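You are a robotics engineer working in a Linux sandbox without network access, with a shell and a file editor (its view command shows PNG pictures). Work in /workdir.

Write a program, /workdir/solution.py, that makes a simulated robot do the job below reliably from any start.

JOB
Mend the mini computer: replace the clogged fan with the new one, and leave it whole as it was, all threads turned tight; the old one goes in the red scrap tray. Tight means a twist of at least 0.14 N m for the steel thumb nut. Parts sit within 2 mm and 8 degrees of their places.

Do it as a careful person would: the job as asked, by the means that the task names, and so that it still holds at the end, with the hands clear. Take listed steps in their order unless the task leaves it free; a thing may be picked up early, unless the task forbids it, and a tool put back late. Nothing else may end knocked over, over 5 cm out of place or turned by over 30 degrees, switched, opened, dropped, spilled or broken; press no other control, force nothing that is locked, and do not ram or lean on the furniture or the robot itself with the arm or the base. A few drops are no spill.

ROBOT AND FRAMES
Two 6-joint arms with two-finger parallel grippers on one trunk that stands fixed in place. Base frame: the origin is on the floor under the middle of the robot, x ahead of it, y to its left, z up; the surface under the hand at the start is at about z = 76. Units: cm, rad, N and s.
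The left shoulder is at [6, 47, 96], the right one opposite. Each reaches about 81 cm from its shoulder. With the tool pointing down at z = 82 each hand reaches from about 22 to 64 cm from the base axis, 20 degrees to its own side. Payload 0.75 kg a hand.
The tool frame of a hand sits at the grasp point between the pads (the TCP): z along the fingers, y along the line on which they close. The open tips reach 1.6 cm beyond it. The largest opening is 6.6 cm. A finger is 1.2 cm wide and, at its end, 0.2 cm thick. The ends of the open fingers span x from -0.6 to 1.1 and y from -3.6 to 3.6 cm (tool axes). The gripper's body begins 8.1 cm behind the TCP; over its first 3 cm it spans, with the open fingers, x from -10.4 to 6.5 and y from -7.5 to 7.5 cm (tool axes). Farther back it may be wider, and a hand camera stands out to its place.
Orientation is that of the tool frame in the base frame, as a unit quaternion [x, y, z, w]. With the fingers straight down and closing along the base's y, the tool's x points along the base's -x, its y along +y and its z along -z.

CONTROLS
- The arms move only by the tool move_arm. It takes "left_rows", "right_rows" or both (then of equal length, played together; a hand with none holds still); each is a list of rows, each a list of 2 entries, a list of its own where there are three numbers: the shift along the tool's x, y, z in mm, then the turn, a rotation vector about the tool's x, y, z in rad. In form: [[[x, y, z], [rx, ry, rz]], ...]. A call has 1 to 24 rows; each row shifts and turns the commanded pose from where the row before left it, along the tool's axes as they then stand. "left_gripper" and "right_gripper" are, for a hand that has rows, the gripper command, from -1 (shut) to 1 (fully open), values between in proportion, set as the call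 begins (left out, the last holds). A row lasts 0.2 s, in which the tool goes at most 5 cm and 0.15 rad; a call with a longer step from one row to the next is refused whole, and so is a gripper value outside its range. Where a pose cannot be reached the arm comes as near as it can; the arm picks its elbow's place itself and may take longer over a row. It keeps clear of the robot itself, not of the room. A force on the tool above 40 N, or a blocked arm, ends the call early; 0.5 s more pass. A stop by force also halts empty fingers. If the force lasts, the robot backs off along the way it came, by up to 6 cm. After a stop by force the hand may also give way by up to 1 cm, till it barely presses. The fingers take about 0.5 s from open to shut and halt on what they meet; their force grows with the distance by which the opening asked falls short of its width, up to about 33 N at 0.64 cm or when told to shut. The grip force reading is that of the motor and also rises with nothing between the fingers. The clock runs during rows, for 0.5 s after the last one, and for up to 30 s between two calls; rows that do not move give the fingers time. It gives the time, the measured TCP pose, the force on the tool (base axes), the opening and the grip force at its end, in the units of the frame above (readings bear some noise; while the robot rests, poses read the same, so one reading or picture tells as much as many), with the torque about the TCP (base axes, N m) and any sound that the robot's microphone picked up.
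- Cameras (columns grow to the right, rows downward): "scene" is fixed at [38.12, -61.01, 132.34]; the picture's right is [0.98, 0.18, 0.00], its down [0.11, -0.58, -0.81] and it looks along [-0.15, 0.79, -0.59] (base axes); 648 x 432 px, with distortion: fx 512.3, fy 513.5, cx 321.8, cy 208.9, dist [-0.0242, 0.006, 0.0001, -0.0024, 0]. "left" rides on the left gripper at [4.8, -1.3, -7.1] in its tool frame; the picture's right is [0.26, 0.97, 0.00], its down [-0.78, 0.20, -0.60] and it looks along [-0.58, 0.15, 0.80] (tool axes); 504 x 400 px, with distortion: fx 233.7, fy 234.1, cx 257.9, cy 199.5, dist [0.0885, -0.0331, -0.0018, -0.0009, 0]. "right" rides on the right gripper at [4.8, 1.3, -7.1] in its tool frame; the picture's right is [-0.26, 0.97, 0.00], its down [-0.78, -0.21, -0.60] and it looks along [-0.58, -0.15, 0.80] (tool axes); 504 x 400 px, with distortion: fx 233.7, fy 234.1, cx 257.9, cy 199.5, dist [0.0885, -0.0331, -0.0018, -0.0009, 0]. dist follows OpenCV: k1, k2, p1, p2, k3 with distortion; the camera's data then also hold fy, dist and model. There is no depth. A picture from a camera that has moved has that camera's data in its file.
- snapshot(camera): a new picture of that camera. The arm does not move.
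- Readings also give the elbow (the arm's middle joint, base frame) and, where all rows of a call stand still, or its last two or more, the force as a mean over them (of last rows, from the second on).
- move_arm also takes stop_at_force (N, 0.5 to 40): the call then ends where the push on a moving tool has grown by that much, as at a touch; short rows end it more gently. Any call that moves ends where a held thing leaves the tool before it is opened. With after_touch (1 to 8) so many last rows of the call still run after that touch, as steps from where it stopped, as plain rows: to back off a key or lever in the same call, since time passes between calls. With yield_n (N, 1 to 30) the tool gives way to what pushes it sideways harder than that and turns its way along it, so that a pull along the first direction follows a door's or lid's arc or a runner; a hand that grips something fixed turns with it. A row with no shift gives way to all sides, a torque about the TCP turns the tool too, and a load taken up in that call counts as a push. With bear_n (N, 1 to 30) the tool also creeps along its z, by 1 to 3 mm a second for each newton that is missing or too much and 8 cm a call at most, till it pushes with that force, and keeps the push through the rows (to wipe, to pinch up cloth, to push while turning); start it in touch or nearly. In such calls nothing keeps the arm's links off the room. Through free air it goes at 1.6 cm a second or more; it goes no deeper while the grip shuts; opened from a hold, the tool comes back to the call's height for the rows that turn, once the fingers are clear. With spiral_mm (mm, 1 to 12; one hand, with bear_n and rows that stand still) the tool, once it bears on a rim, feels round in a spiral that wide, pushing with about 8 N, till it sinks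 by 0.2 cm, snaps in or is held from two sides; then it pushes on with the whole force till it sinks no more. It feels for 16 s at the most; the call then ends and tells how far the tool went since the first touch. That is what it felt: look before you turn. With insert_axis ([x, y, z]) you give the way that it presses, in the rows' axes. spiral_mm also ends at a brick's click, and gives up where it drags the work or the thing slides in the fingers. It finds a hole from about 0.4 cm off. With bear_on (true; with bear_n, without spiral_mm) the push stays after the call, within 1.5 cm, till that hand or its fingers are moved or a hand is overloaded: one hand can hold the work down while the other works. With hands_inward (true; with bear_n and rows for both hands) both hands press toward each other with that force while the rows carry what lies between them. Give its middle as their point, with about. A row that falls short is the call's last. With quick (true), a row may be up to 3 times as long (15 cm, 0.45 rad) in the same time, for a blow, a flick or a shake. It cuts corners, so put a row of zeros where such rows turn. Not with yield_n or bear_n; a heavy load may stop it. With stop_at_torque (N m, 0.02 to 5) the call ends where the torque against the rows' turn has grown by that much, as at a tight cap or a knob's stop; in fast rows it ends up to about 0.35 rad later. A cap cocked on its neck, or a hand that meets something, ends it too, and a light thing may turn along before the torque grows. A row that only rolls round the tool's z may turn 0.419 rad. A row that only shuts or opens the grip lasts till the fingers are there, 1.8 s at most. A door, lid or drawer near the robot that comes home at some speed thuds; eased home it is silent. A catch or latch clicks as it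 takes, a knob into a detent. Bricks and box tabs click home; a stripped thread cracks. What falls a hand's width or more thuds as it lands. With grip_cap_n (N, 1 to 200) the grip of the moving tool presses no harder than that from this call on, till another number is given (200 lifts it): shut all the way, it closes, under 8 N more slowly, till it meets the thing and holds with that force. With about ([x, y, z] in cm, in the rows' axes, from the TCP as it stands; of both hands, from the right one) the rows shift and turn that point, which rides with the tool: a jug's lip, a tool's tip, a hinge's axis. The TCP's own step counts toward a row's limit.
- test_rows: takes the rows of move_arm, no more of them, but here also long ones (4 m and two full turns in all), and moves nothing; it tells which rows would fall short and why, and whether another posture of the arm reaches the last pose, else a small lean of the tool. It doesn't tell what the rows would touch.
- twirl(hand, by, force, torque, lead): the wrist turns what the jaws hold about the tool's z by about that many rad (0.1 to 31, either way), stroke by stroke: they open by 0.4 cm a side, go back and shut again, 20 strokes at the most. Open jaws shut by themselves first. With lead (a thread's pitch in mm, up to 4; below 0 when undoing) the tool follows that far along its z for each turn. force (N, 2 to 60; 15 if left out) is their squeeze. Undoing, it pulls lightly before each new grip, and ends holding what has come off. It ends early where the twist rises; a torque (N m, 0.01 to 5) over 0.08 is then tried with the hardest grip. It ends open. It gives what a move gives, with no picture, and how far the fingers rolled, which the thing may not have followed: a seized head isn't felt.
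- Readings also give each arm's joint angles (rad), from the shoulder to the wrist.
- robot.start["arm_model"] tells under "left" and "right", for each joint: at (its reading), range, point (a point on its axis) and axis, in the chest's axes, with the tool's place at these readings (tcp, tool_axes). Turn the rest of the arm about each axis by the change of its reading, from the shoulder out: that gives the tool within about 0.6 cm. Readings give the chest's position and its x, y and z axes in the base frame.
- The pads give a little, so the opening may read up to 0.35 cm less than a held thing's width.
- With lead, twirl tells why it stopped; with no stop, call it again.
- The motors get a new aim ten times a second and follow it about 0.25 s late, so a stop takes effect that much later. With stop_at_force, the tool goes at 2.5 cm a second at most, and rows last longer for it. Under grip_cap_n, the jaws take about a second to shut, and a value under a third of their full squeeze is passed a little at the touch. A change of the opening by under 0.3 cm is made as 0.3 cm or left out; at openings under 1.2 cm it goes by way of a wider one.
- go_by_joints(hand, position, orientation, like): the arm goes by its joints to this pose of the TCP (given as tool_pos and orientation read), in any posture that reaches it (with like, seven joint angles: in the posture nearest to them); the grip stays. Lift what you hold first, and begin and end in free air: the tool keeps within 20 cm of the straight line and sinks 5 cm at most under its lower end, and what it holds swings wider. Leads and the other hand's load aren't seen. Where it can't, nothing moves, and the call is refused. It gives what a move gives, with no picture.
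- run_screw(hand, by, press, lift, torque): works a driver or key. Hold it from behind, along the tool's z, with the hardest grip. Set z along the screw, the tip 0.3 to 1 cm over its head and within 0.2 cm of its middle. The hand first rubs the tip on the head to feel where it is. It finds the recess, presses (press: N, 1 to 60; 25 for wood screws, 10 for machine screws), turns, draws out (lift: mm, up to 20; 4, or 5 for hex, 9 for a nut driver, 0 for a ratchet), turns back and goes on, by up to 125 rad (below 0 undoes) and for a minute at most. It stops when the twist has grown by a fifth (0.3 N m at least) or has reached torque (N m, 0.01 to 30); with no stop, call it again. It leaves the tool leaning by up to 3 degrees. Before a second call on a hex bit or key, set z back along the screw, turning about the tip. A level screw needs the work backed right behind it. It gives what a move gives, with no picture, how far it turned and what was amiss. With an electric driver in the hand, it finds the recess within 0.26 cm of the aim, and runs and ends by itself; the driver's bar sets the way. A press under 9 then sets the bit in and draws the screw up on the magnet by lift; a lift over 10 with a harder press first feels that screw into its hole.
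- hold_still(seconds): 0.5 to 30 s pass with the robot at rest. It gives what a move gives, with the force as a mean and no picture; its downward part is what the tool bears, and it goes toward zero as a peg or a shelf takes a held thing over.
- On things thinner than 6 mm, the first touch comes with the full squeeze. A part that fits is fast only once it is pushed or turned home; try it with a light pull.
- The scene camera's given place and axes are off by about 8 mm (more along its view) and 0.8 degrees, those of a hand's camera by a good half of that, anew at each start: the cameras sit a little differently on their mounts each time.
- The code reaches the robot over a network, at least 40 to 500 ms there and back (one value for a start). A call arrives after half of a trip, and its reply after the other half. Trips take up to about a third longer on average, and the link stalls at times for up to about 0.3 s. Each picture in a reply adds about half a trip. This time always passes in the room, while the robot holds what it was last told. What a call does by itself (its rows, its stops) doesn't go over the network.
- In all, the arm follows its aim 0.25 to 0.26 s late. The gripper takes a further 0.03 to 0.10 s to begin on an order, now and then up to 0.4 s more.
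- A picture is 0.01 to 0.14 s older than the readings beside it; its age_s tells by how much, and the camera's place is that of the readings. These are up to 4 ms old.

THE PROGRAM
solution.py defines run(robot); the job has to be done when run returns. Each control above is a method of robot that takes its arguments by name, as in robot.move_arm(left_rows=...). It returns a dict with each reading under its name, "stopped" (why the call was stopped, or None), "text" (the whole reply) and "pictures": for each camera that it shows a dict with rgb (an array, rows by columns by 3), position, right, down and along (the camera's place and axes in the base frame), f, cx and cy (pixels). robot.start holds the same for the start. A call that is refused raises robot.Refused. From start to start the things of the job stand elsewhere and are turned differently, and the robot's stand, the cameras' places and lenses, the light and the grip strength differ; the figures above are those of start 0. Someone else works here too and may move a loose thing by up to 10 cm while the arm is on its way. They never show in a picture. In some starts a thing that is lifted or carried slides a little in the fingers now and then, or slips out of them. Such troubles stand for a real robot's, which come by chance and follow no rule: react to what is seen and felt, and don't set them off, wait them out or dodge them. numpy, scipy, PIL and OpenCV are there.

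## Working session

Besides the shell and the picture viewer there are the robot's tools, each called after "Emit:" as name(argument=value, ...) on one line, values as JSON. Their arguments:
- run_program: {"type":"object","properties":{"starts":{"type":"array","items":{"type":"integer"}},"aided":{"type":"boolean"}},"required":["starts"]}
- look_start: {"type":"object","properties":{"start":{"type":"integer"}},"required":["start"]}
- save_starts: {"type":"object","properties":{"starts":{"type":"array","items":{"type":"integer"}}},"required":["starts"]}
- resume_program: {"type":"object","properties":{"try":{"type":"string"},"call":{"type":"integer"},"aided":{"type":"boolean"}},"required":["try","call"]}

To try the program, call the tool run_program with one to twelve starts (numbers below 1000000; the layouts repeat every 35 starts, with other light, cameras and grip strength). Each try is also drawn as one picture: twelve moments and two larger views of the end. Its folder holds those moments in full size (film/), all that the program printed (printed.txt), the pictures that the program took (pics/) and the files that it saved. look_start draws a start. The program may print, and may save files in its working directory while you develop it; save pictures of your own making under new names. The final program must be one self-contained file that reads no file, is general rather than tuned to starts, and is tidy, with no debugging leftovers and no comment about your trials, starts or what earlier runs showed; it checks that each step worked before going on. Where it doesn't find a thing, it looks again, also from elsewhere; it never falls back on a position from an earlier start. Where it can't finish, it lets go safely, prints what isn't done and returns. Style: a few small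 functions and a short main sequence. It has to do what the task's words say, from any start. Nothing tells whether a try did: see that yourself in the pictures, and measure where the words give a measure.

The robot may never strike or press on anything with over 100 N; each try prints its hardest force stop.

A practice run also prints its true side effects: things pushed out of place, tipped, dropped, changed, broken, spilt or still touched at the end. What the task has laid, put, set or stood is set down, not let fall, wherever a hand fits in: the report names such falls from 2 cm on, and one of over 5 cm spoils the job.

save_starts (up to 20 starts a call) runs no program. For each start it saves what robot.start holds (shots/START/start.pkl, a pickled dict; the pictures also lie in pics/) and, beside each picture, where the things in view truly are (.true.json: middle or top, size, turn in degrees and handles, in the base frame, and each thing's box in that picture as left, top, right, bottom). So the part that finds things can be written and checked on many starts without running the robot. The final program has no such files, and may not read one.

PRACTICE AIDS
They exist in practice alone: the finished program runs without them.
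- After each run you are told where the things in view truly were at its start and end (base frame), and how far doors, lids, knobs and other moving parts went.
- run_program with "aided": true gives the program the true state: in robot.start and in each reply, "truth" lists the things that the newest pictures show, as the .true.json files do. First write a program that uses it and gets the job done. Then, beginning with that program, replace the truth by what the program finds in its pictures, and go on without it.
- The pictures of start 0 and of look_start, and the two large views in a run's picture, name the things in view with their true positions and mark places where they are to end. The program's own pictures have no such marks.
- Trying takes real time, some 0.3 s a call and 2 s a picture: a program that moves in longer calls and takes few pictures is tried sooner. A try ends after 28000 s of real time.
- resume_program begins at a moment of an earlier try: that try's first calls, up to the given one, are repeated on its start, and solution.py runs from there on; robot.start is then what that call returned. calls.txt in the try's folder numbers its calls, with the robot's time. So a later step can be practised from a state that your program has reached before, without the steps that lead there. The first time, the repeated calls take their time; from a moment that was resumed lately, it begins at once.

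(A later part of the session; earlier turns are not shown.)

Emit:
run_program(starts=[584,585,586,587,588,589,590,591,592,593,594,595])

```text
start 584: the program ran to its end; ended at 1241 s after 772 calls; force stops 0; side effects: none; picture: runs/076_start584/film.png
truly, at the start (base frame, cm): mini computer case middle [35.5, 5.6, 78.1], turned -97.0 degrees; vented lid middle [35.5, 5.6, 78.9], turned -97.0 degrees; new fan middle [46.8, -6.8, 76.5], turned 77.0 degrees; steel thumb nut middle [36.1, 10.4, 80.0], turned -97.0 degrees; steel thumb nut middle [35.0, 0.8, 80.0], turned -97.0 degrees; red scrap tray top [35.5, -12.3, 76.4], turned -25.0 degrees; red scrap tray middle [35.5, -12.3, 77.1], turned -25.0 degrees; green practice board middle [54.5, 31.5, 77.4], turned -90.0 degrees; soldering iron middle [61.1, 19.4, 79.9], turned -90.0 degrees; steel board holder middle [54.5, 31.5, 76.7], turned -90.0 degrees; soldering iron rest middle [61.0, 21.0, 78.3], turned -90.0 degrees; empty white reel middle [48.5, -24.5, 77.2], turned -70.0 degrees; kitchen scale tare button middle [57.4, -17.5, 77.9], slid to -0.0 (shut 0.0, open 0.2); mug middle [58.0, -32.0, 80.7], turned -120.0 degrees; white battery charger middle [67.0, 36.5, 77.7], turned -88.0 degrees
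truly, at the end (base frame, cm): mini computer case middle [35.5, 5.4, 78.1], turned -97.0 degrees; vented lid middle [35.4, 5.4, 78.9], turned -97.0 degrees; new fan middle [35.5, 5.4, 77.9], turned -97.0 degrees; steel thumb nut middle [36.0, 10.2, 80.0], turned -75.0 degrees; steel thumb nut middle [34.9, 0.6, 80.0], turned 159.0 degrees; clogged fan middle [35.7, -12.3, 76.9], turned -128.0 degrees; red scrap tray top [35.5, -12.3, 76.4], turned -25.0 degrees; red scrap tray middle [35.5, -12.3, 77.1], turned -25.0 degrees; empty white reel middle [48.5, -24.5, 77.2], turned -70.0 degrees; steel board holder middle [54.5, 31.5, 76.7], turned -90.0 degrees; mug middle [58.0, -32.0, 80.7], turned -120.0 degrees; kitchen scale tare button middle [57.4, -17.5, 77.9], slid to -0.0 (shut 0.0, open 0.2); top desk drawer middle [43.5, -16.9, 61.8], slid to 0.0 (shut 0.0, open 36.0); soldering iron rest middle [61.0, 21.0, 78.3], turned -90.0 degrees; soldering iron middle [61.1, 19.4, 79.9], turned -90.0 degrees
truly, parts that move: kitchen scale tare button slides from 0 (shut) to 2 (open) mm: -0 at the start, -0 to -0 on the way, -0 at the end; top desk drawer slides from 0 (shut) to 360 (open) mm: 0 at the start, 0 to 0 on the way, 0 at the end; spray head slides from 0 (shut) to 5 (open) mm: -0 at the start, -0 to -0 on the way, -0 at the end; soldering switch slides from 0 (shut) to 12 (open) mm: 0 at the start, 0 to 0 on the way, 0 at the end; middle desk drawer slides from 0 (shut) to 360 (open) mm: 0 at the start, 0 to 0 on the way, 0 at the end

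start 585: the program ran to its end; ended at 1239 s after 803 calls; force stops 0; side effects: none; picture: runs/076_start585/film.png
truly, at the start (base frame, cm): mini computer case middle [43.7, 9.7, 78.1], turned -57.0 degrees; vented lid middle [43.7, 9.7, 78.9], turned -57.0 degrees; new fan middle [41.6, -5.8, 76.5], turned -96.0 degrees; steel thumb nut middle [41.1, 13.8, 80.0], turned -57.0 degrees; steel thumb nut middle [46.2, 5.7, 80.0], turned -57.0 degrees; clogged fan middle [43.7, 9.7, 77.9], turned -57.0 degrees; red scrap tray top [30.5, 6.9, 76.4], turned 101.0 degrees; empty white reel middle [48.5, -4.5, 77.2], turned -70.0 degrees; red scrap tray middle [30.5, 6.9, 77.1], turned 101.0 degrees; mug middle [58.0, -12.0, 80.7], turned -120.0 degrees; soldering iron middle [61.1, 39.5, 79.9], turned -90.0 degrees; kitchen scale tare button middle [57.4, 2.5, 77.9], slid to -0.0 (shut 0.0, open 0.2); soldering iron rest middle [61.0, 41.0, 78.3], turned -90.0 degrees; lid middle [72.0, -13.0, 97.0], turned -70.0 degrees; water bottle middle [72.0, -13.0, 86.6], turned -70.0 degrees; top desk drawer middle [43.5, 3.1, 61.8], slid to 0.0 (shut 0.0, open 36.0)
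truly, at the end (base frame, cm): mini computer case middle [41.8, 11.8, 78.1], turned -45.0 degrees; vented lid middle [41.8, 11.8, 78.9], turned -45.0 degrees; new fan middle [41.8, 11.8, 77.9], turned 45.0 degrees; steel thumb nut middle [38.4, 15.2, 80.0], turned -30.0 degrees; steel thumb nut middle [45.2, 8.4, 80.0], turned -30.0 degrees; clogged fan middle [30.6, 6.9, 76.9], turned 146.0 degrees; red scrap tray top [30.6, 6.8, 76.4], turned 101.0 degrees; red scrap tray middle [30.6, 6.8, 77.1], turned 101.0 degrees; soldering iron middle [61.1, 39.5, 79.9], turned -90.0 degrees; soldering iron rest middle [61.0, 41.0, 78.3], turned -90.0 degrees; empty white reel middle [48.5, -4.5, 77.2], turned -70.0 degrees; mug middle [58.0, -12.0, 80.7], turned -120.0 degrees
truly, parts that move: kitchen scale tare button slides from 0 (shut) to 2 (open) mm: -0 at the start, -0 to -0 on the way, -0 at the end; top desk drawer slides from 0 (shut) to 360 (open) mm: 0 at the start, 0 to 0 on the way, 0 at the end; soldering switch slides from 0 (shut) to 12 (open) mm: 0 at the start, 0 to 0 on the way, 0 at the end; middle desk drawer slides from 0 (shut) to 360 (open) mm: 0 at the start, 0 to 0 on the way, 0 at the end
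put on lid: stopped in row 5 (left hand): the held thing left the tool; the commanded pose is now the measured one

start 586: the program ran to its end; ended at 1417 s after 889 calls; force stops 0; side effects: none; picture: runs/076_start586/film.png
truly, at the start (base frame, cm): mini computer case middle [37.8, 13.3, 78.1], turned -123.0 degrees; vented lid middle [37.8, 13.3, 78.9], turned -123.0 degrees; new fan middle [42.4, -5.5, 76.5], turned 20.0 degrees; steel thumb nut middle [40.5, 17.3, 80.0], turned -123.0 degrees; steel thumb nut middle [35.2, 9.3, 80.0], turned -123.0 degrees; clogged fan middle [37.8, 13.3, 77.9], turned -123.0 degrees; red scrap tray top [35.5, -19.5, 76.4], turned -98.0 degrees; red scrap tray middle [35.5, -19.5, 77.1], turned -98.0 degrees; empty white reel middle [48.5, -14.5, 77.2], turned -70.0 degrees; soldering iron middle [61.1, 29.5, 79.9], turned -90.0 degrees; kitchen scale tare button middle [57.4, -7.5, 77.9], slid to -0.0 (shut 0.0, open 0.2); soldering iron rest middle [61.0, 31.0, 78.3], turned -90.0 degrees; green practice board middle [54.5, 41.5, 77.4], turned -90.0 degrees; steel board holder middle [54.5, 41.5, 76.7], turned -90.0 degrees; mug middle [58.0, -22.0, 80.7], turned -120.0 degrees; kitchen scale middle [66.0, -2.0, 76.9], turned -90.0 degrees
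truly, at the end (base frame, cm): mini computer case middle [36.3, 13.7, 78.1], turned -123.0 degrees; vented lid middle [36.3, 13.6, 78.9], turned -123.0 degrees; new fan middle [36.3, 13.7, 77.9], turned 57.0 degrees; steel thumb nut middle [38.8, 17.7, 80.0], turned -143.0 degrees; steel thumb nut middle [33.7, 9.6, 80.0], turned -82.0 degrees; clogged fan middle [35.6, -19.3, 76.9], turned -173.0 degrees; red scrap tray top [35.6, -19.5, 76.4], turned -98.0 degrees; red scrap tray middle [35.6, -19.5, 77.1], turned -98.0 degrees; empty white reel middle [48.5, -14.5, 77.2], turned -70.0 degrees; mug middle [58.0, -22.0, 80.7], turned -120.0 degrees; kitchen scale tare button middle [57.4, -7.5, 77.9], slid to -0.0 (shut 0.0, open 0.2)
truly, parts that move: kitchen scale tare button slides from 0 (shut) to 2 (open) mm: -0 at the start, -0 to -0 on the way, -0 at the end; top desk drawer slides from 0 (shut) to 360 (open) mm: 0 at the start, 0 to 0 on the way, 0 at the end; spray head slides from 0 (shut) to 5 (open) mm: -0 at the start, -0 to -0 on the way, -0 at the end; middle desk drawer slides from 0 (shut) to 360 (open) mm: 0 at the start, 0 to 0 on the way, 0 at the end; soldering switch slides from 0 (shut) to 12 (open) mm: 0 at the start, 0 to 0 on the way, 0 at the end
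take off lid: stopped in row 8 (left hand): the held thing left the tool; the commanded pose is now the measured one

start 587: the program ran to its end; ended at 1371 s after 772 calls; force stops 0; side effects: none; picture: runs/076_start587/film.png
truly, at the start (base frame, cm): mini computer case middle [44.1, 12.0, 78.1], turned -108.0 degrees; vented lid middle [44.1, 12.0, 78.9], turned -108.0 degrees; new fan middle [42.8, -5.2, 76.5], turned 134.0 degrees; steel thumb nut middle [45.6, 16.5, 80.0], turned -108.0 degrees; steel thumb nut middle [42.6, 7.4, 80.0], turned -108.0 degrees; clogged fan middle [44.1, 12.0, 77.9], turned -108.0 degrees; red scrap tray top [41.7, -16.8, 76.4], turned -8.0 degrees; red scrap tray middle [41.7, -16.8, 77.1], turned -8.0 degrees; empty white reel middle [53.5, -9.5, 77.2], turned -70.0 degrees; mug middle [63.0, -17.0, 80.7], turned -120.0 degrees; kitchen scale tare button middle [62.4, -2.5, 77.9], slid to -0.0 (shut 0.0, open 0.2); lid middle [77.0, -18.0, 97.0], turned -70.0 degrees; soldering iron middle [66.1, 34.4, 79.9], turned -90.0 degrees
truly, at the end (base frame, cm): mini computer case middle [41.2, 13.5, 78.1], turned -92.0 degrees; vented lid middle [41.2, 13.5, 78.9], turned -92.0 degrees; new fan middle [41.2, 13.5, 77.9], turned -92.0 degrees; steel thumb nut middle [41.4, 18.3, 80.0], turned -99.0 degrees; steel thumb nut middle [41.0, 8.7, 80.0], turned -96.0 degrees; clogged fan middle [41.9, -16.6, 76.9], turned -98.0 degrees; red scrap tray top [41.7, -16.7, 76.4], turned -8.0 degrees; red scrap tray middle [41.7, -16.7, 77.1], turned -8.0 degrees; empty white reel middle [53.5, -9.5, 77.2], turned -70.0 degrees; mug middle [63.0, -17.0, 80.7], turned -120.0 degrees
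truly, parts that move: kitchen scale tare button slides from 0 (shut) to 2 (open) mm: -0 at the start, -0 to -0 on the way, -0 at the end; top desk drawer slides from 0 (shut) to 360 (open) mm: 0 at the start, 0 to 0 on the way, 0 at the end; middle desk drawer slides from 0 (shut) to 360 (open) mm: 0 at the start, 0 to 0 on the way, 0 at the end

start 588: the program ran to its end; ended at 1264 s after 822 calls; force stops 0; side effects: none; picture: runs/076_start588/film.png
truly, at the start (base frame, cm): mini computer case middle [43.7, -5.9, 78.1], turned -141.0 degrees; vented lid middle [43.7, -5.9, 78.9], turned -141.0 degrees; new fan middle [50.0, -17.2, 76.5], turned 158.0 degrees; steel thumb nut middle [47.4, -2.9, 80.0], turned -141.0 degrees; steel thumb nut middle [40.0, -9.0, 80.0], turned -141.0 degrees; clogged fan middle [43.7, -5.9, 77.9], turned -141.0 degrees; red scrap tray top [30.6, -17.1, 76.4], turned -162.0 degrees; empty white reel middle [38.2, -30.4, 77.2], turned -115.0 degrees; red scrap tray middle [30.6, -17.1, 77.1], turned -162.0 degrees; kitchen scale tare button middle [49.4, -31.7, 77.9], slid to -0.0 (shut 0.0, open 0.2); mug middle [39.6, -42.4, 80.7], turned -165.0 degrees; kitchen scale middle [59.4, -33.9, 76.9], turned -135.0 degrees; water bottle middle [48.8, -53.0, 86.6], turned -115.0 degrees; top desk drawer middle [40.0, -21.5, 61.8], slid to 0.0 (shut 0.0, open 36.0)
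truly, at the end (base frame, cm): mini computer case middle [43.3, -6.0, 78.1], turned -141.0 degrees; vented lid middle [43.3, -6.1, 78.9], turned -141.0 degrees; new fan middle [43.3, -6.0, 77.9], turned -51.0 degrees; steel thumb nut middle [47.1, -3.0, 80.0], turned -109.0 degrees; steel thumb nut middle [39.6, -9.0, 80.0], turned -108.0 degrees; clogged fan middle [30.5, -17.3, 76.9], turned 34.0 degrees; red scrap tray top [30.2, -17.3, 76.4], turned -161.0 degrees; empty white reel middle [38.2, -30.4, 77.2], turned -115.0 degrees; mug middle [39.6, -42.4, 80.7], turned -165.0 degrees; red scrap tray middle [30.2, -17.3, 77.1], turned -161.0 degrees; kitchen scale tare button middle [49.4, -31.7, 77.9], slid to -0.0 (shut 0.0, open 0.2); water bottle middle [48.8, -53.0, 86.6], turned -115.0 degrees; kitchen scale middle [59.4, -33.9, 76.9], turned -135.0 degrees
truly, parts that move: kitchen scale tare button slides from 0 (shut) to 2 (open) mm: -0 at the start, -0 to -0 on the way, -0 at the end; top desk drawer slides from 0 (shut) to 360 (open) mm: 0 at the start, 0 to 0 on the way, 0 at the end; middle desk drawer slides from 0 (shut) to 360 (open) mm: 0 at the start, 0 to 0 on the way, 0 at the end

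start 589: the program ran to its end; ended at 1431 s after 868 calls; force stops 0; side effects: none; picture: runs/076_start589/film.png
truly, at the start (base frame, cm): mini computer case middle [43.6, 8.4, 78.1], turned -80.0 degrees; vented lid middle [43.6, 8.4, 78.9], turned -80.0 degrees; new fan middle [41.7, -2.7, 76.5], turned -22.0 degrees; steel thumb nut middle [42.7, 13.1, 80.0], turned -80.0 degrees; steel thumb nut middle [44.4, 3.6, 80.0], turned -80.0 degrees; clogged fan middle [43.6, 8.4, 77.9], turned -80.0 degrees; red scrap tray top [43.0, -12.5, 76.4], turned -96.0 degrees; red scrap tray middle [43.0, -12.5, 77.1], turned -96.0 degrees; empty white reel middle [58.5, -4.5, 77.2], turned -70.0 degrees; mug middle [68.0, -12.0, 80.7], turned -120.0 degrees
truly, at the end (base frame, cm): mini computer case middle [43.7, 8.4, 78.1], turned -80.0 degrees; vented lid middle [43.7, 8.5, 78.9], turned -80.0 degrees; new fan middle [43.7, 8.4, 77.9], turned -80.0 degrees; steel thumb nut middle [42.9, 13.2, 80.0], turned -22.0 degrees; steel thumb nut middle [44.5, 3.7, 80.0], turned 4.0 degrees; clogged fan middle [43.1, -12.5, 76.9], turned -6.0 degrees; red scrap tray top [43.0, -12.5, 76.4], turned -96.0 degrees; red scrap tray middle [43.0, -12.5, 77.1], turned -96.0 degrees
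truly, parts that move: kitchen scale tare button slides from 0 (shut) to 2 (open) mm: -0 at the start, -0 to -0 on the way, -0 at the end; top desk drawer slides from 0 (shut) to 360 (open) mm: 0 at the start, 0 to 0 on the way, 0 at the end; middle desk drawer slides from 0 (shut) to 360 (open) mm: 0 at the start, 0 to 0 on the way, 0 at the end
scrap old fan: a pose is out of reach
scrap old fan: the old fan lies where no hand gets at it
scrap old fan: there is no room for the old fan

start 590: the program ran to its end; ended at 1260 s after 833 calls; force stops 0; side effects: none; picture: runs/076_start590/film.png
truly, at the start (base frame, cm): mini computer case middle [40.2, 11.7, 78.1], turned -148.0 degrees; vented lid middle [40.2, 11.7, 78.9], turned -148.0 degrees; new fan middle [41.2, -6.5, 76.5], turned -61.0 degrees; steel thumb nut middle [44.2, 14.3, 80.0], turned -148.0 degrees; steel thumb nut middle [36.1, 9.1, 80.0], turned -148.0 degrees; clogged fan middle [40.2, 11.7, 77.9], turned -148.0 degrees; red scrap tray top [31.7, -18.4, 76.4], turned -87.0 degrees; red scrap tray middle [31.7, -18.4, 77.1], turned -87.0 degrees; empty white reel middle [48.5, -14.5, 77.2], turned -70.0 degrees; soldering iron middle [61.1, 29.4, 79.9], turned -90.0 degrees; green practice board middle [54.5, 41.5, 77.4], turned -90.0 degrees; steel board holder middle [54.5, 41.5, 76.7], turned -90.0 degrees; soldering iron rest middle [61.0, 31.0, 78.3], turned -90.0 degrees; kitchen scale tare button middle [57.4, -7.5, 77.9], slid to -0.0 (shut 0.0, open 0.2); mug middle [58.0, -22.0, 80.7], turned -120.0 degrees; lid middle [72.0, -23.0, 97.0], turned -70.0 degrees
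truly, at the end (base frame, cm): mini computer case middle [40.4, 11.2, 78.1], turned -149.0 degrees; vented lid middle [40.4, 11.2, 78.9], turned -149.0 degrees; new fan middle [40.4, 11.2, 77.9], turned 31.0 degrees; steel thumb nut middle [44.5, 13.7, 80.0], turned -120.0 degrees; steel thumb nut middle [36.3, 8.7, 80.0], turned -113.0 degrees; clogged fan middle [31.7, -18.3, 76.9], turned 93.0 degrees; red scrap tray top [31.7, -18.3, 76.4], turned -87.0 degrees; red scrap tray middle [31.7, -18.3, 77.1], turned -87.0 degrees; empty white reel middle [48.5, -14.5, 77.2], turned -70.0 degrees; green practice board middle [54.5, 41.5, 77.4], turned -90.0 degrees; steel board holder middle [54.5, 41.5, 76.7], turned -90.0 degrees; mug middle [58.0, -22.0, 80.7], turned -120.0 degrees; soldering iron middle [61.1, 29.4, 79.9], turned -90.0 degrees; soldering iron rest middle [61.0, 31.0, 78.3], turned -90.0 degrees
truly, parts that move: kitchen scale tare button slides from 0 (shut) to 2 (open) mm: -0 at the start, -0 to -0 on the way, -0 at the end; top desk drawer slides from 0 (shut) to 360 (open) mm: 0 at the start, 0 to 0 on the way, 0 at the end

start 591: the program ran to its end; ended at 1417 s after 865 calls; force stops 0; side effects: none; picture: runs/076_start591/film.png
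truly, at the start (base frame, cm): mini computer case middle [44.0, 7.1, 78.1], turned -63.0 degrees; vented lid middle [44.0, 7.1, 78.9], turned -63.0 degrees; new fan middle [45.4, -3.9, 76.5], turned -12.0 degrees; steel thumb nut middle [41.9, 11.4, 80.0], turned -63.0 degrees; steel thumb nut middle [46.2, 2.9, 80.0], turned -63.0 degrees; red scrap tray top [40.5, -14.6, 76.4], turned -84.0 degrees; red scrap tray middle [40.5, -14.6, 77.1], turned -84.0 degrees; empty white reel middle [53.5, -9.5, 77.2], turned -70.0 degrees; kitchen scale tare button middle [62.4, -2.5, 77.9], slid to -0.0 (shut 0.0, open 0.2)
truly, at the end (base frame, cm): mini computer case middle [43.9, 7.7, 78.1], turned -62.0 degrees; vented lid middle [43.9, 7.7, 78.9], turned -62.0 degrees; new fan middle [43.9, 7.7, 77.9], turned -152.0 degrees; steel thumb nut middle [41.6, 11.9, 80.0], turned -8.0 degrees; steel thumb nut middle [46.1, 3.4, 80.0], turned -73.0 degrees; clogged fan middle [40.5, -14.5, 76.9], turned 96.0 degrees; red scrap tray top [40.5, -14.6, 76.4], turned -84.0 degrees; red scrap tray middle [40.5, -14.6, 77.1], turned -84.0 degrees; empty white reel middle [53.5, -9.5, 77.2], turned -70.0 degrees; green practice board middle [59.5, 46.5, 77.4], turned -90.0 degrees; steel board holder middle [59.5, 46.5, 76.7], turned -90.0 degrees; soldering iron middle [66.1, 34.4, 79.9], turned -90.0 degrees
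truly, parts that move: kitchen scale tare button slides from 0 (shut) to 2 (open) mm: -0 at the start, -0 to -0 on the way, -0 at the end; top desk drawer slides from 0 (shut) to 360 (open) mm: 0 at the start, 0 to 0 on the way, 0 at the end; middle desk drawer slides from 0 (shut) to 360 (open) mm: 0 at the start, 0 to 0 on the way, 0 at the end

start 592: the program ran to its end; ended at 1202 s after 764 calls; force stops 0; side effects: none; picture: runs/076_start592/film.png
truly, at the start (base frame, cm): mini computer case middle [40.3, 7.7, 78.1], turned -84.0 degrees; vented lid middle [40.3, 7.7, 78.9], turned -84.0 degrees; new fan middle [37.5, -4.7, 76.5], turned -163.0 degrees; steel thumb nut middle [39.8, 12.5, 80.0], turned -84.0 degrees; steel thumb nut middle [40.7, 2.9, 80.0], turned -84.0 degrees; clogged fan middle [40.3, 7.7, 77.9], turned -84.0 degrees; red scrap tray top [36.2, -19.4, 76.4], turned -126.0 degrees; red scrap tray middle [36.2, -19.4, 77.1], turned -126.0 degrees; empty white reel middle [48.5, -14.5, 77.2], turned -70.0 degrees; mug middle [58.0, -22.0, 80.7], turned -120.0 degrees; kitchen scale tare button middle [57.4, -7.5, 77.9], slid to -0.0 (shut 0.0, open 0.2); soldering iron middle [61.1, 29.5, 79.9], turned -90.0 degrees; lid middle [72.0, -23.0, 97.0], turned -70.0 degrees; top desk drawer middle [43.5, -6.9, 61.8], slid to 0.0 (shut 0.0, open 36.0); kitchen scale middle [66.0, -2.0, 76.9], turned -90.0 degrees; soldering iron rest middle [61.0, 31.0, 78.3], turned -90.0 degrees
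truly, at the end (base frame, cm): mini computer case middle [41.1, 8.3, 78.1], turned -76.0 degrees; vented lid middle [41.1, 8.4, 78.9], turned -75.0 degrees; new fan middle [41.1, 8.3, 77.9], turned -76.0 degrees; steel thumb nut middle [39.9, 13.0, 80.0], turned -124.0 degrees; steel thumb nut middle [42.3, 3.7, 80.0], turned -33.0 degrees; clogged fan middle [36.3, -19.3, 76.9], turned -6.0 degrees; red scrap tray top [36.2, -19.4, 76.4], turned -126.0 degrees; red scrap tray middle [36.2, -19.4, 77.1], turned -126.0 degrees; empty white reel middle [48.5, -14.5, 77.2], turned -70.0 degrees; green practice board middle [54.5, 41.5, 77.4], turned -90.0 degrees; steel board holder middle [54.5, 41.5, 76.7], turned -90.0 degrees; mug middle [58.0, -22.0, 80.7], turned -120.0 degrees; soldering iron middle [61.1, 29.5, 79.9], turned -90.0 degrees; soldering iron rest middle [61.0, 31.0, 78.3], turned -90.0 degrees; kitchen scale tare button middle [57.4, -7.5, 77.9], slid to -0.0 (shut 0.0, open 0.2)
truly, parts that move: kitchen scale tare button slides from 0 (shut) to 2 (open) mm: -0 at the start, -0 to -0 on the way, -0 at the end; top desk drawer slides from 0 (shut) to 360 (open) mm: 0 at the start, 0 to 0 on the way, 0 at the end; spray head slides from 0 (shut) to 5 (open) mm: -0 at the start, -0 to -0 on the way, -0 at the end; middle desk drawer slides from 0 (shut) to 360 (open) mm: 0 at the start, 0 to 0 on the way, 0 at the end

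start 593: the program ran to its end; ended at 1720 s after 895 calls; force stops 0; side effects: none; picture: runs/076_start593/film.png
truly, at the start (base frame, cm): mini computer case middle [43.5, 10.8, 78.1], turned -55.0 degrees; vented lid middle [43.5, 10.8, 78.9], turned -55.0 degrees; new fan middle [29.0, 9.9, 76.5], turned -89.0 degrees; steel thumb nut middle [40.8, 14.7, 80.0], turned -55.0 degrees; steel thumb nut middle [46.2, 6.8, 80.0], turned -55.0 degrees; clogged fan middle [43.5, 10.8, 77.9], turned -55.0 degrees; red scrap tray top [36.8, -13.3, 76.4], turned -87.0 degrees; red scrap tray middle [36.8, -13.3, 77.1], turned -87.0 degrees; empty white reel middle [48.5, -4.5, 77.2], turned -70.0 degrees; mug middle [58.0, -12.0, 80.7], turned -120.0 degrees; kitchen scale tare button middle [57.4, 2.5, 77.9], slid to -0.0 (shut 0.0, open 0.2); soldering iron middle [61.1, 39.4, 79.9], turned -90.0 degrees; lid middle [72.0, -13.0, 97.0], turned -70.0 degrees; soldering iron rest middle [61.0, 41.0, 78.3], turned -90.0 degrees; kitchen scale middle [66.0, 8.0, 76.9], turned -90.0 degrees; water bottle middle [72.0, -13.0, 86.6], turned -70.0 degrees
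truly, at the end (base frame, cm): mini computer case middle [43.0, 11.4, 78.1], turned -59.0 degrees; vented lid middle [43.0, 11.4, 78.9], turned -59.0 degrees; new fan middle [43.0, 11.4, 77.9], turned -59.0 degrees; steel thumb nut middle [40.6, 15.5, 80.0], turned -166.0 degrees; steel thumb nut middle [45.4, 7.3, 80.0], turned -11.0 degrees; clogged fan middle [36.9, -13.5, 76.9], turned 47.0 degrees; red scrap tray top [36.8, -13.3, 76.4], turned -88.0 degrees; red scrap tray middle [36.8, -13.3, 77.1], turned -88.0 degrees; soldering iron middle [61.1, 39.4, 79.9], turned -90.0 degrees; soldering iron rest middle [61.0, 41.0, 78.3], turned -90.0 degrees; empty white reel middle [48.5, -4.5, 77.2], turned -70.0 degrees; mug middle [58.0, -12.0, 80.7], turned -120.0 degrees
truly, parts that move: kitchen scale tare button slides from 0 (shut) to 2 (open) mm: -0 at the start, -0 to -0 on the way, -0 at the end; top desk drawer slides from 0 (shut) to 360 (open) mm: 0 at the start, 0 to 0 on the way, 0 at the end; soldering switch slides from 0 (shut) to 12 (open) mm: 0 at the start, 0 to 0 on the way, 0 at the end; middle desk drawer slides from 0 (shut) to 360 (open) mm: 0 at the start, 0 to 0 on the way, 0 at the end
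put on lid: the lid is out of sight
put on lid: stopped in row 20 (left hand): the held thing left the tool; the commanded pose is now the measured one
put on lid: stopped in row 5 (left hand): the held thing left the tool; the commanded pose is now the measured one
put on lid: stopped in row 6 (left hand): the held thing left the tool; the commanded pose is now the measured one

start 594: the program ran to its end; ended at 1339 s after 768 calls; force stops 0; side effects: none; picture: runs/076_start594/film.png
truly, at the start (base frame, cm): mini computer case middle [38.9, 6.9, 78.1], turned -103.0 degrees; vented lid middle [38.9, 6.9, 78.9], turned -103.0 degrees; new fan middle [28.7, 1.2, 76.5], turned 109.0 degrees; steel thumb nut middle [40.0, 11.5, 80.0], turned -103.0 degrees; steel thumb nut middle [37.8, 2.2, 80.0], turned -103.0 degrees; clogged fan middle [38.9, 6.9, 77.9], turned -103.0 degrees; red scrap tray top [35.4, -17.3, 76.4], turned 82.0 degrees; red scrap tray middle [35.4, -17.3, 77.1], turned 82.0 degrees; empty white reel middle [48.5, -14.5, 77.2], turned -70.0 degrees; kitchen scale tare button middle [57.4, -7.5, 77.9], slid to -0.0 (shut 0.0, open 0.2); mug middle [58.0, -22.0, 80.7], turned -120.0 degrees; kitchen scale middle [66.0, -2.0, 76.9], turned -90.0 degrees; lid middle [72.0, -23.0, 97.0], turned -70.0 degrees; soldering iron middle [61.1, 29.5, 79.9], turned -90.0 degrees; water bottle middle [72.0, -23.0, 86.6], turned -70.0 degrees; soldering iron rest middle [61.0, 31.0, 78.3], turned -90.0 degrees
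truly, at the end (base frame, cm): mini computer case middle [36.6, 6.0, 78.1], turned -94.0 degrees; vented lid middle [36.5, 6.0, 78.9], turned -94.0 degrees; new fan middle [36.6, 6.0, 77.9], turned -94.0 degrees; steel thumb nut middle [36.9, 10.8, 80.0], turned -92.0 degrees; steel thumb nut middle [36.2, 1.2, 80.0], turned -62.0 degrees; clogged fan middle [35.4, -17.1, 76.9], turned -83.0 degrees; red scrap tray top [35.5, -17.3, 76.4], turned 82.0 degrees; red scrap tray middle [35.5, -17.3, 77.1], turned 82.0 degrees; empty white reel middle [48.5, -14.5, 77.2], turned -70.0 degrees; mug middle [58.0, -22.0, 80.7], turned -120.0 degrees; kitchen scale tare button middle [57.4, -7.5, 77.9], slid to -0.0 (shut 0.0, open 0.2)
truly, parts that move: kitchen scale tare button slides from 0 (shut) to 2 (open) mm: -0 at the start, -0 to -0 on the way, -0 at the end; top desk drawer slides from 0 (shut) to 360 (open) mm: 0 at the start, 0 to 0 on the way, 0 at the end; spray head slides from 0 (shut) to 5 (open) mm: -0 at the start, -0 to -0 on the way, -0 at the end; middle desk drawer slides from 0 (shut) to 360 (open) mm: 0 at the start, 0 to 0 on the way, 0 at the end
take off lid: stopped in row 9 (left hand): the held thing left the tool; the commanded pose is now the measured one

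start 595: the program ran to its end; ended at 1354 s after 720 calls; force stops 0; side effects: none; picture: runs/076_start595/film.png
truly, at the start (base frame, cm): mini computer case middle [44.2, 10.9, 78.1], turned -102.0 degrees; vented lid middle [44.2, 10.9, 78.9], turned -102.0 degrees; new fan middle [34.3, 5.3, 76.5], turned 152.0 degrees; steel thumb nut middle [45.2, 15.5, 80.0], turned -102.0 degrees; steel thumb nut middle [43.2, 6.2, 80.0], turned -102.0 degrees; clogged fan middle [44.2, 10.9, 77.9], turned -102.0 degrees; red scrap tray top [39.0, -14.7, 76.4], turned -72.0 degrees; red scrap tray middle [39.0, -14.7, 77.1], turned -72.0 degrees; empty white reel middle [53.5, -9.5, 77.2], turned -70.0 degrees; mug middle [63.0, -17.0, 80.7], turned -120.0 degrees; kitchen scale tare button middle [62.4, -2.5, 77.9], slid to -0.0 (shut 0.0, open 0.2); top desk drawer middle [48.5, -1.9, 61.8], slid to 0.0 (shut 0.0, open 36.0)
truly, at the end (base frame, cm): mini computer case middle [44.0, 11.4, 78.1], turned -104.0 degrees; vented lid middle [44.0, 11.4, 78.9], turned -104.0 degrees; new fan middle [44.0, 11.4, 77.9], turned -14.0 degrees; steel thumb nut middle [45.1, 16.1, 80.0], turned -114.0 degrees; steel thumb nut middle [42.8, 6.8, 80.0], turned -59.0 degrees; clogged fan middle [39.2, -14.6, 76.9], turned -87.0 degrees; red scrap tray top [39.0, -14.7, 76.4], turned -72.0 degrees; red scrap tray middle [39.0, -14.7, 77.1], turned -72.0 degrees; empty white reel middle [53.5, -9.5, 77.2], turned -70.0 degrees; mug middle [63.0, -17.0, 80.7], turned -120.0 degrees; soldering iron middle [66.1, 34.5, 79.9], turned -90.0 degrees
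truly, parts that move: kitchen scale tare button slides from 0 (shut) to 2 (open) mm: -0 at the start, -0 to -0 on the way, -0 at the end; top desk drawer slides from 0 (shut) to 360 (open) mm: 0 at the start, 0 to 0 on the way, 0 at the end; middle desk drawer slides from 0 (shut) to 360 (open) mm: 0 at the start, 0 to 0 on the way, 0 at the end
```

```bash
cd /workdir; cmp solution.py dev/sol.py && cmp solution.py runs/076_start593/solution.py && echo same; cat runs/076_start593/printed.txt; grep -n "open(\|pickle\|truth\|sys\.\|time\.\|import " solution.py; ls runs | tail -3
```

```text
same
put on lid: the lid is out of sight
put on lid: stopped in row 20 (left hand): the held thing left the tool; the commanded pose is now the measured one
put on lid: stopped in row 5 (left hand): the held thing left the tool; the commanded pose is now the measured one
put on lid: stopped in row 6 (left hand): the held thing left the tool; the commanded pose is now the measured one
5:import contextlib
6:import itertools
8:import cv2
9:import numpy as np
10:from scipy.spatial.transform import Rotation
1332:    """The lid is lined up crosswise and rolled back; then it tries for the studs, a little apart each time."""
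076_start593
076_start594
076_start595
```

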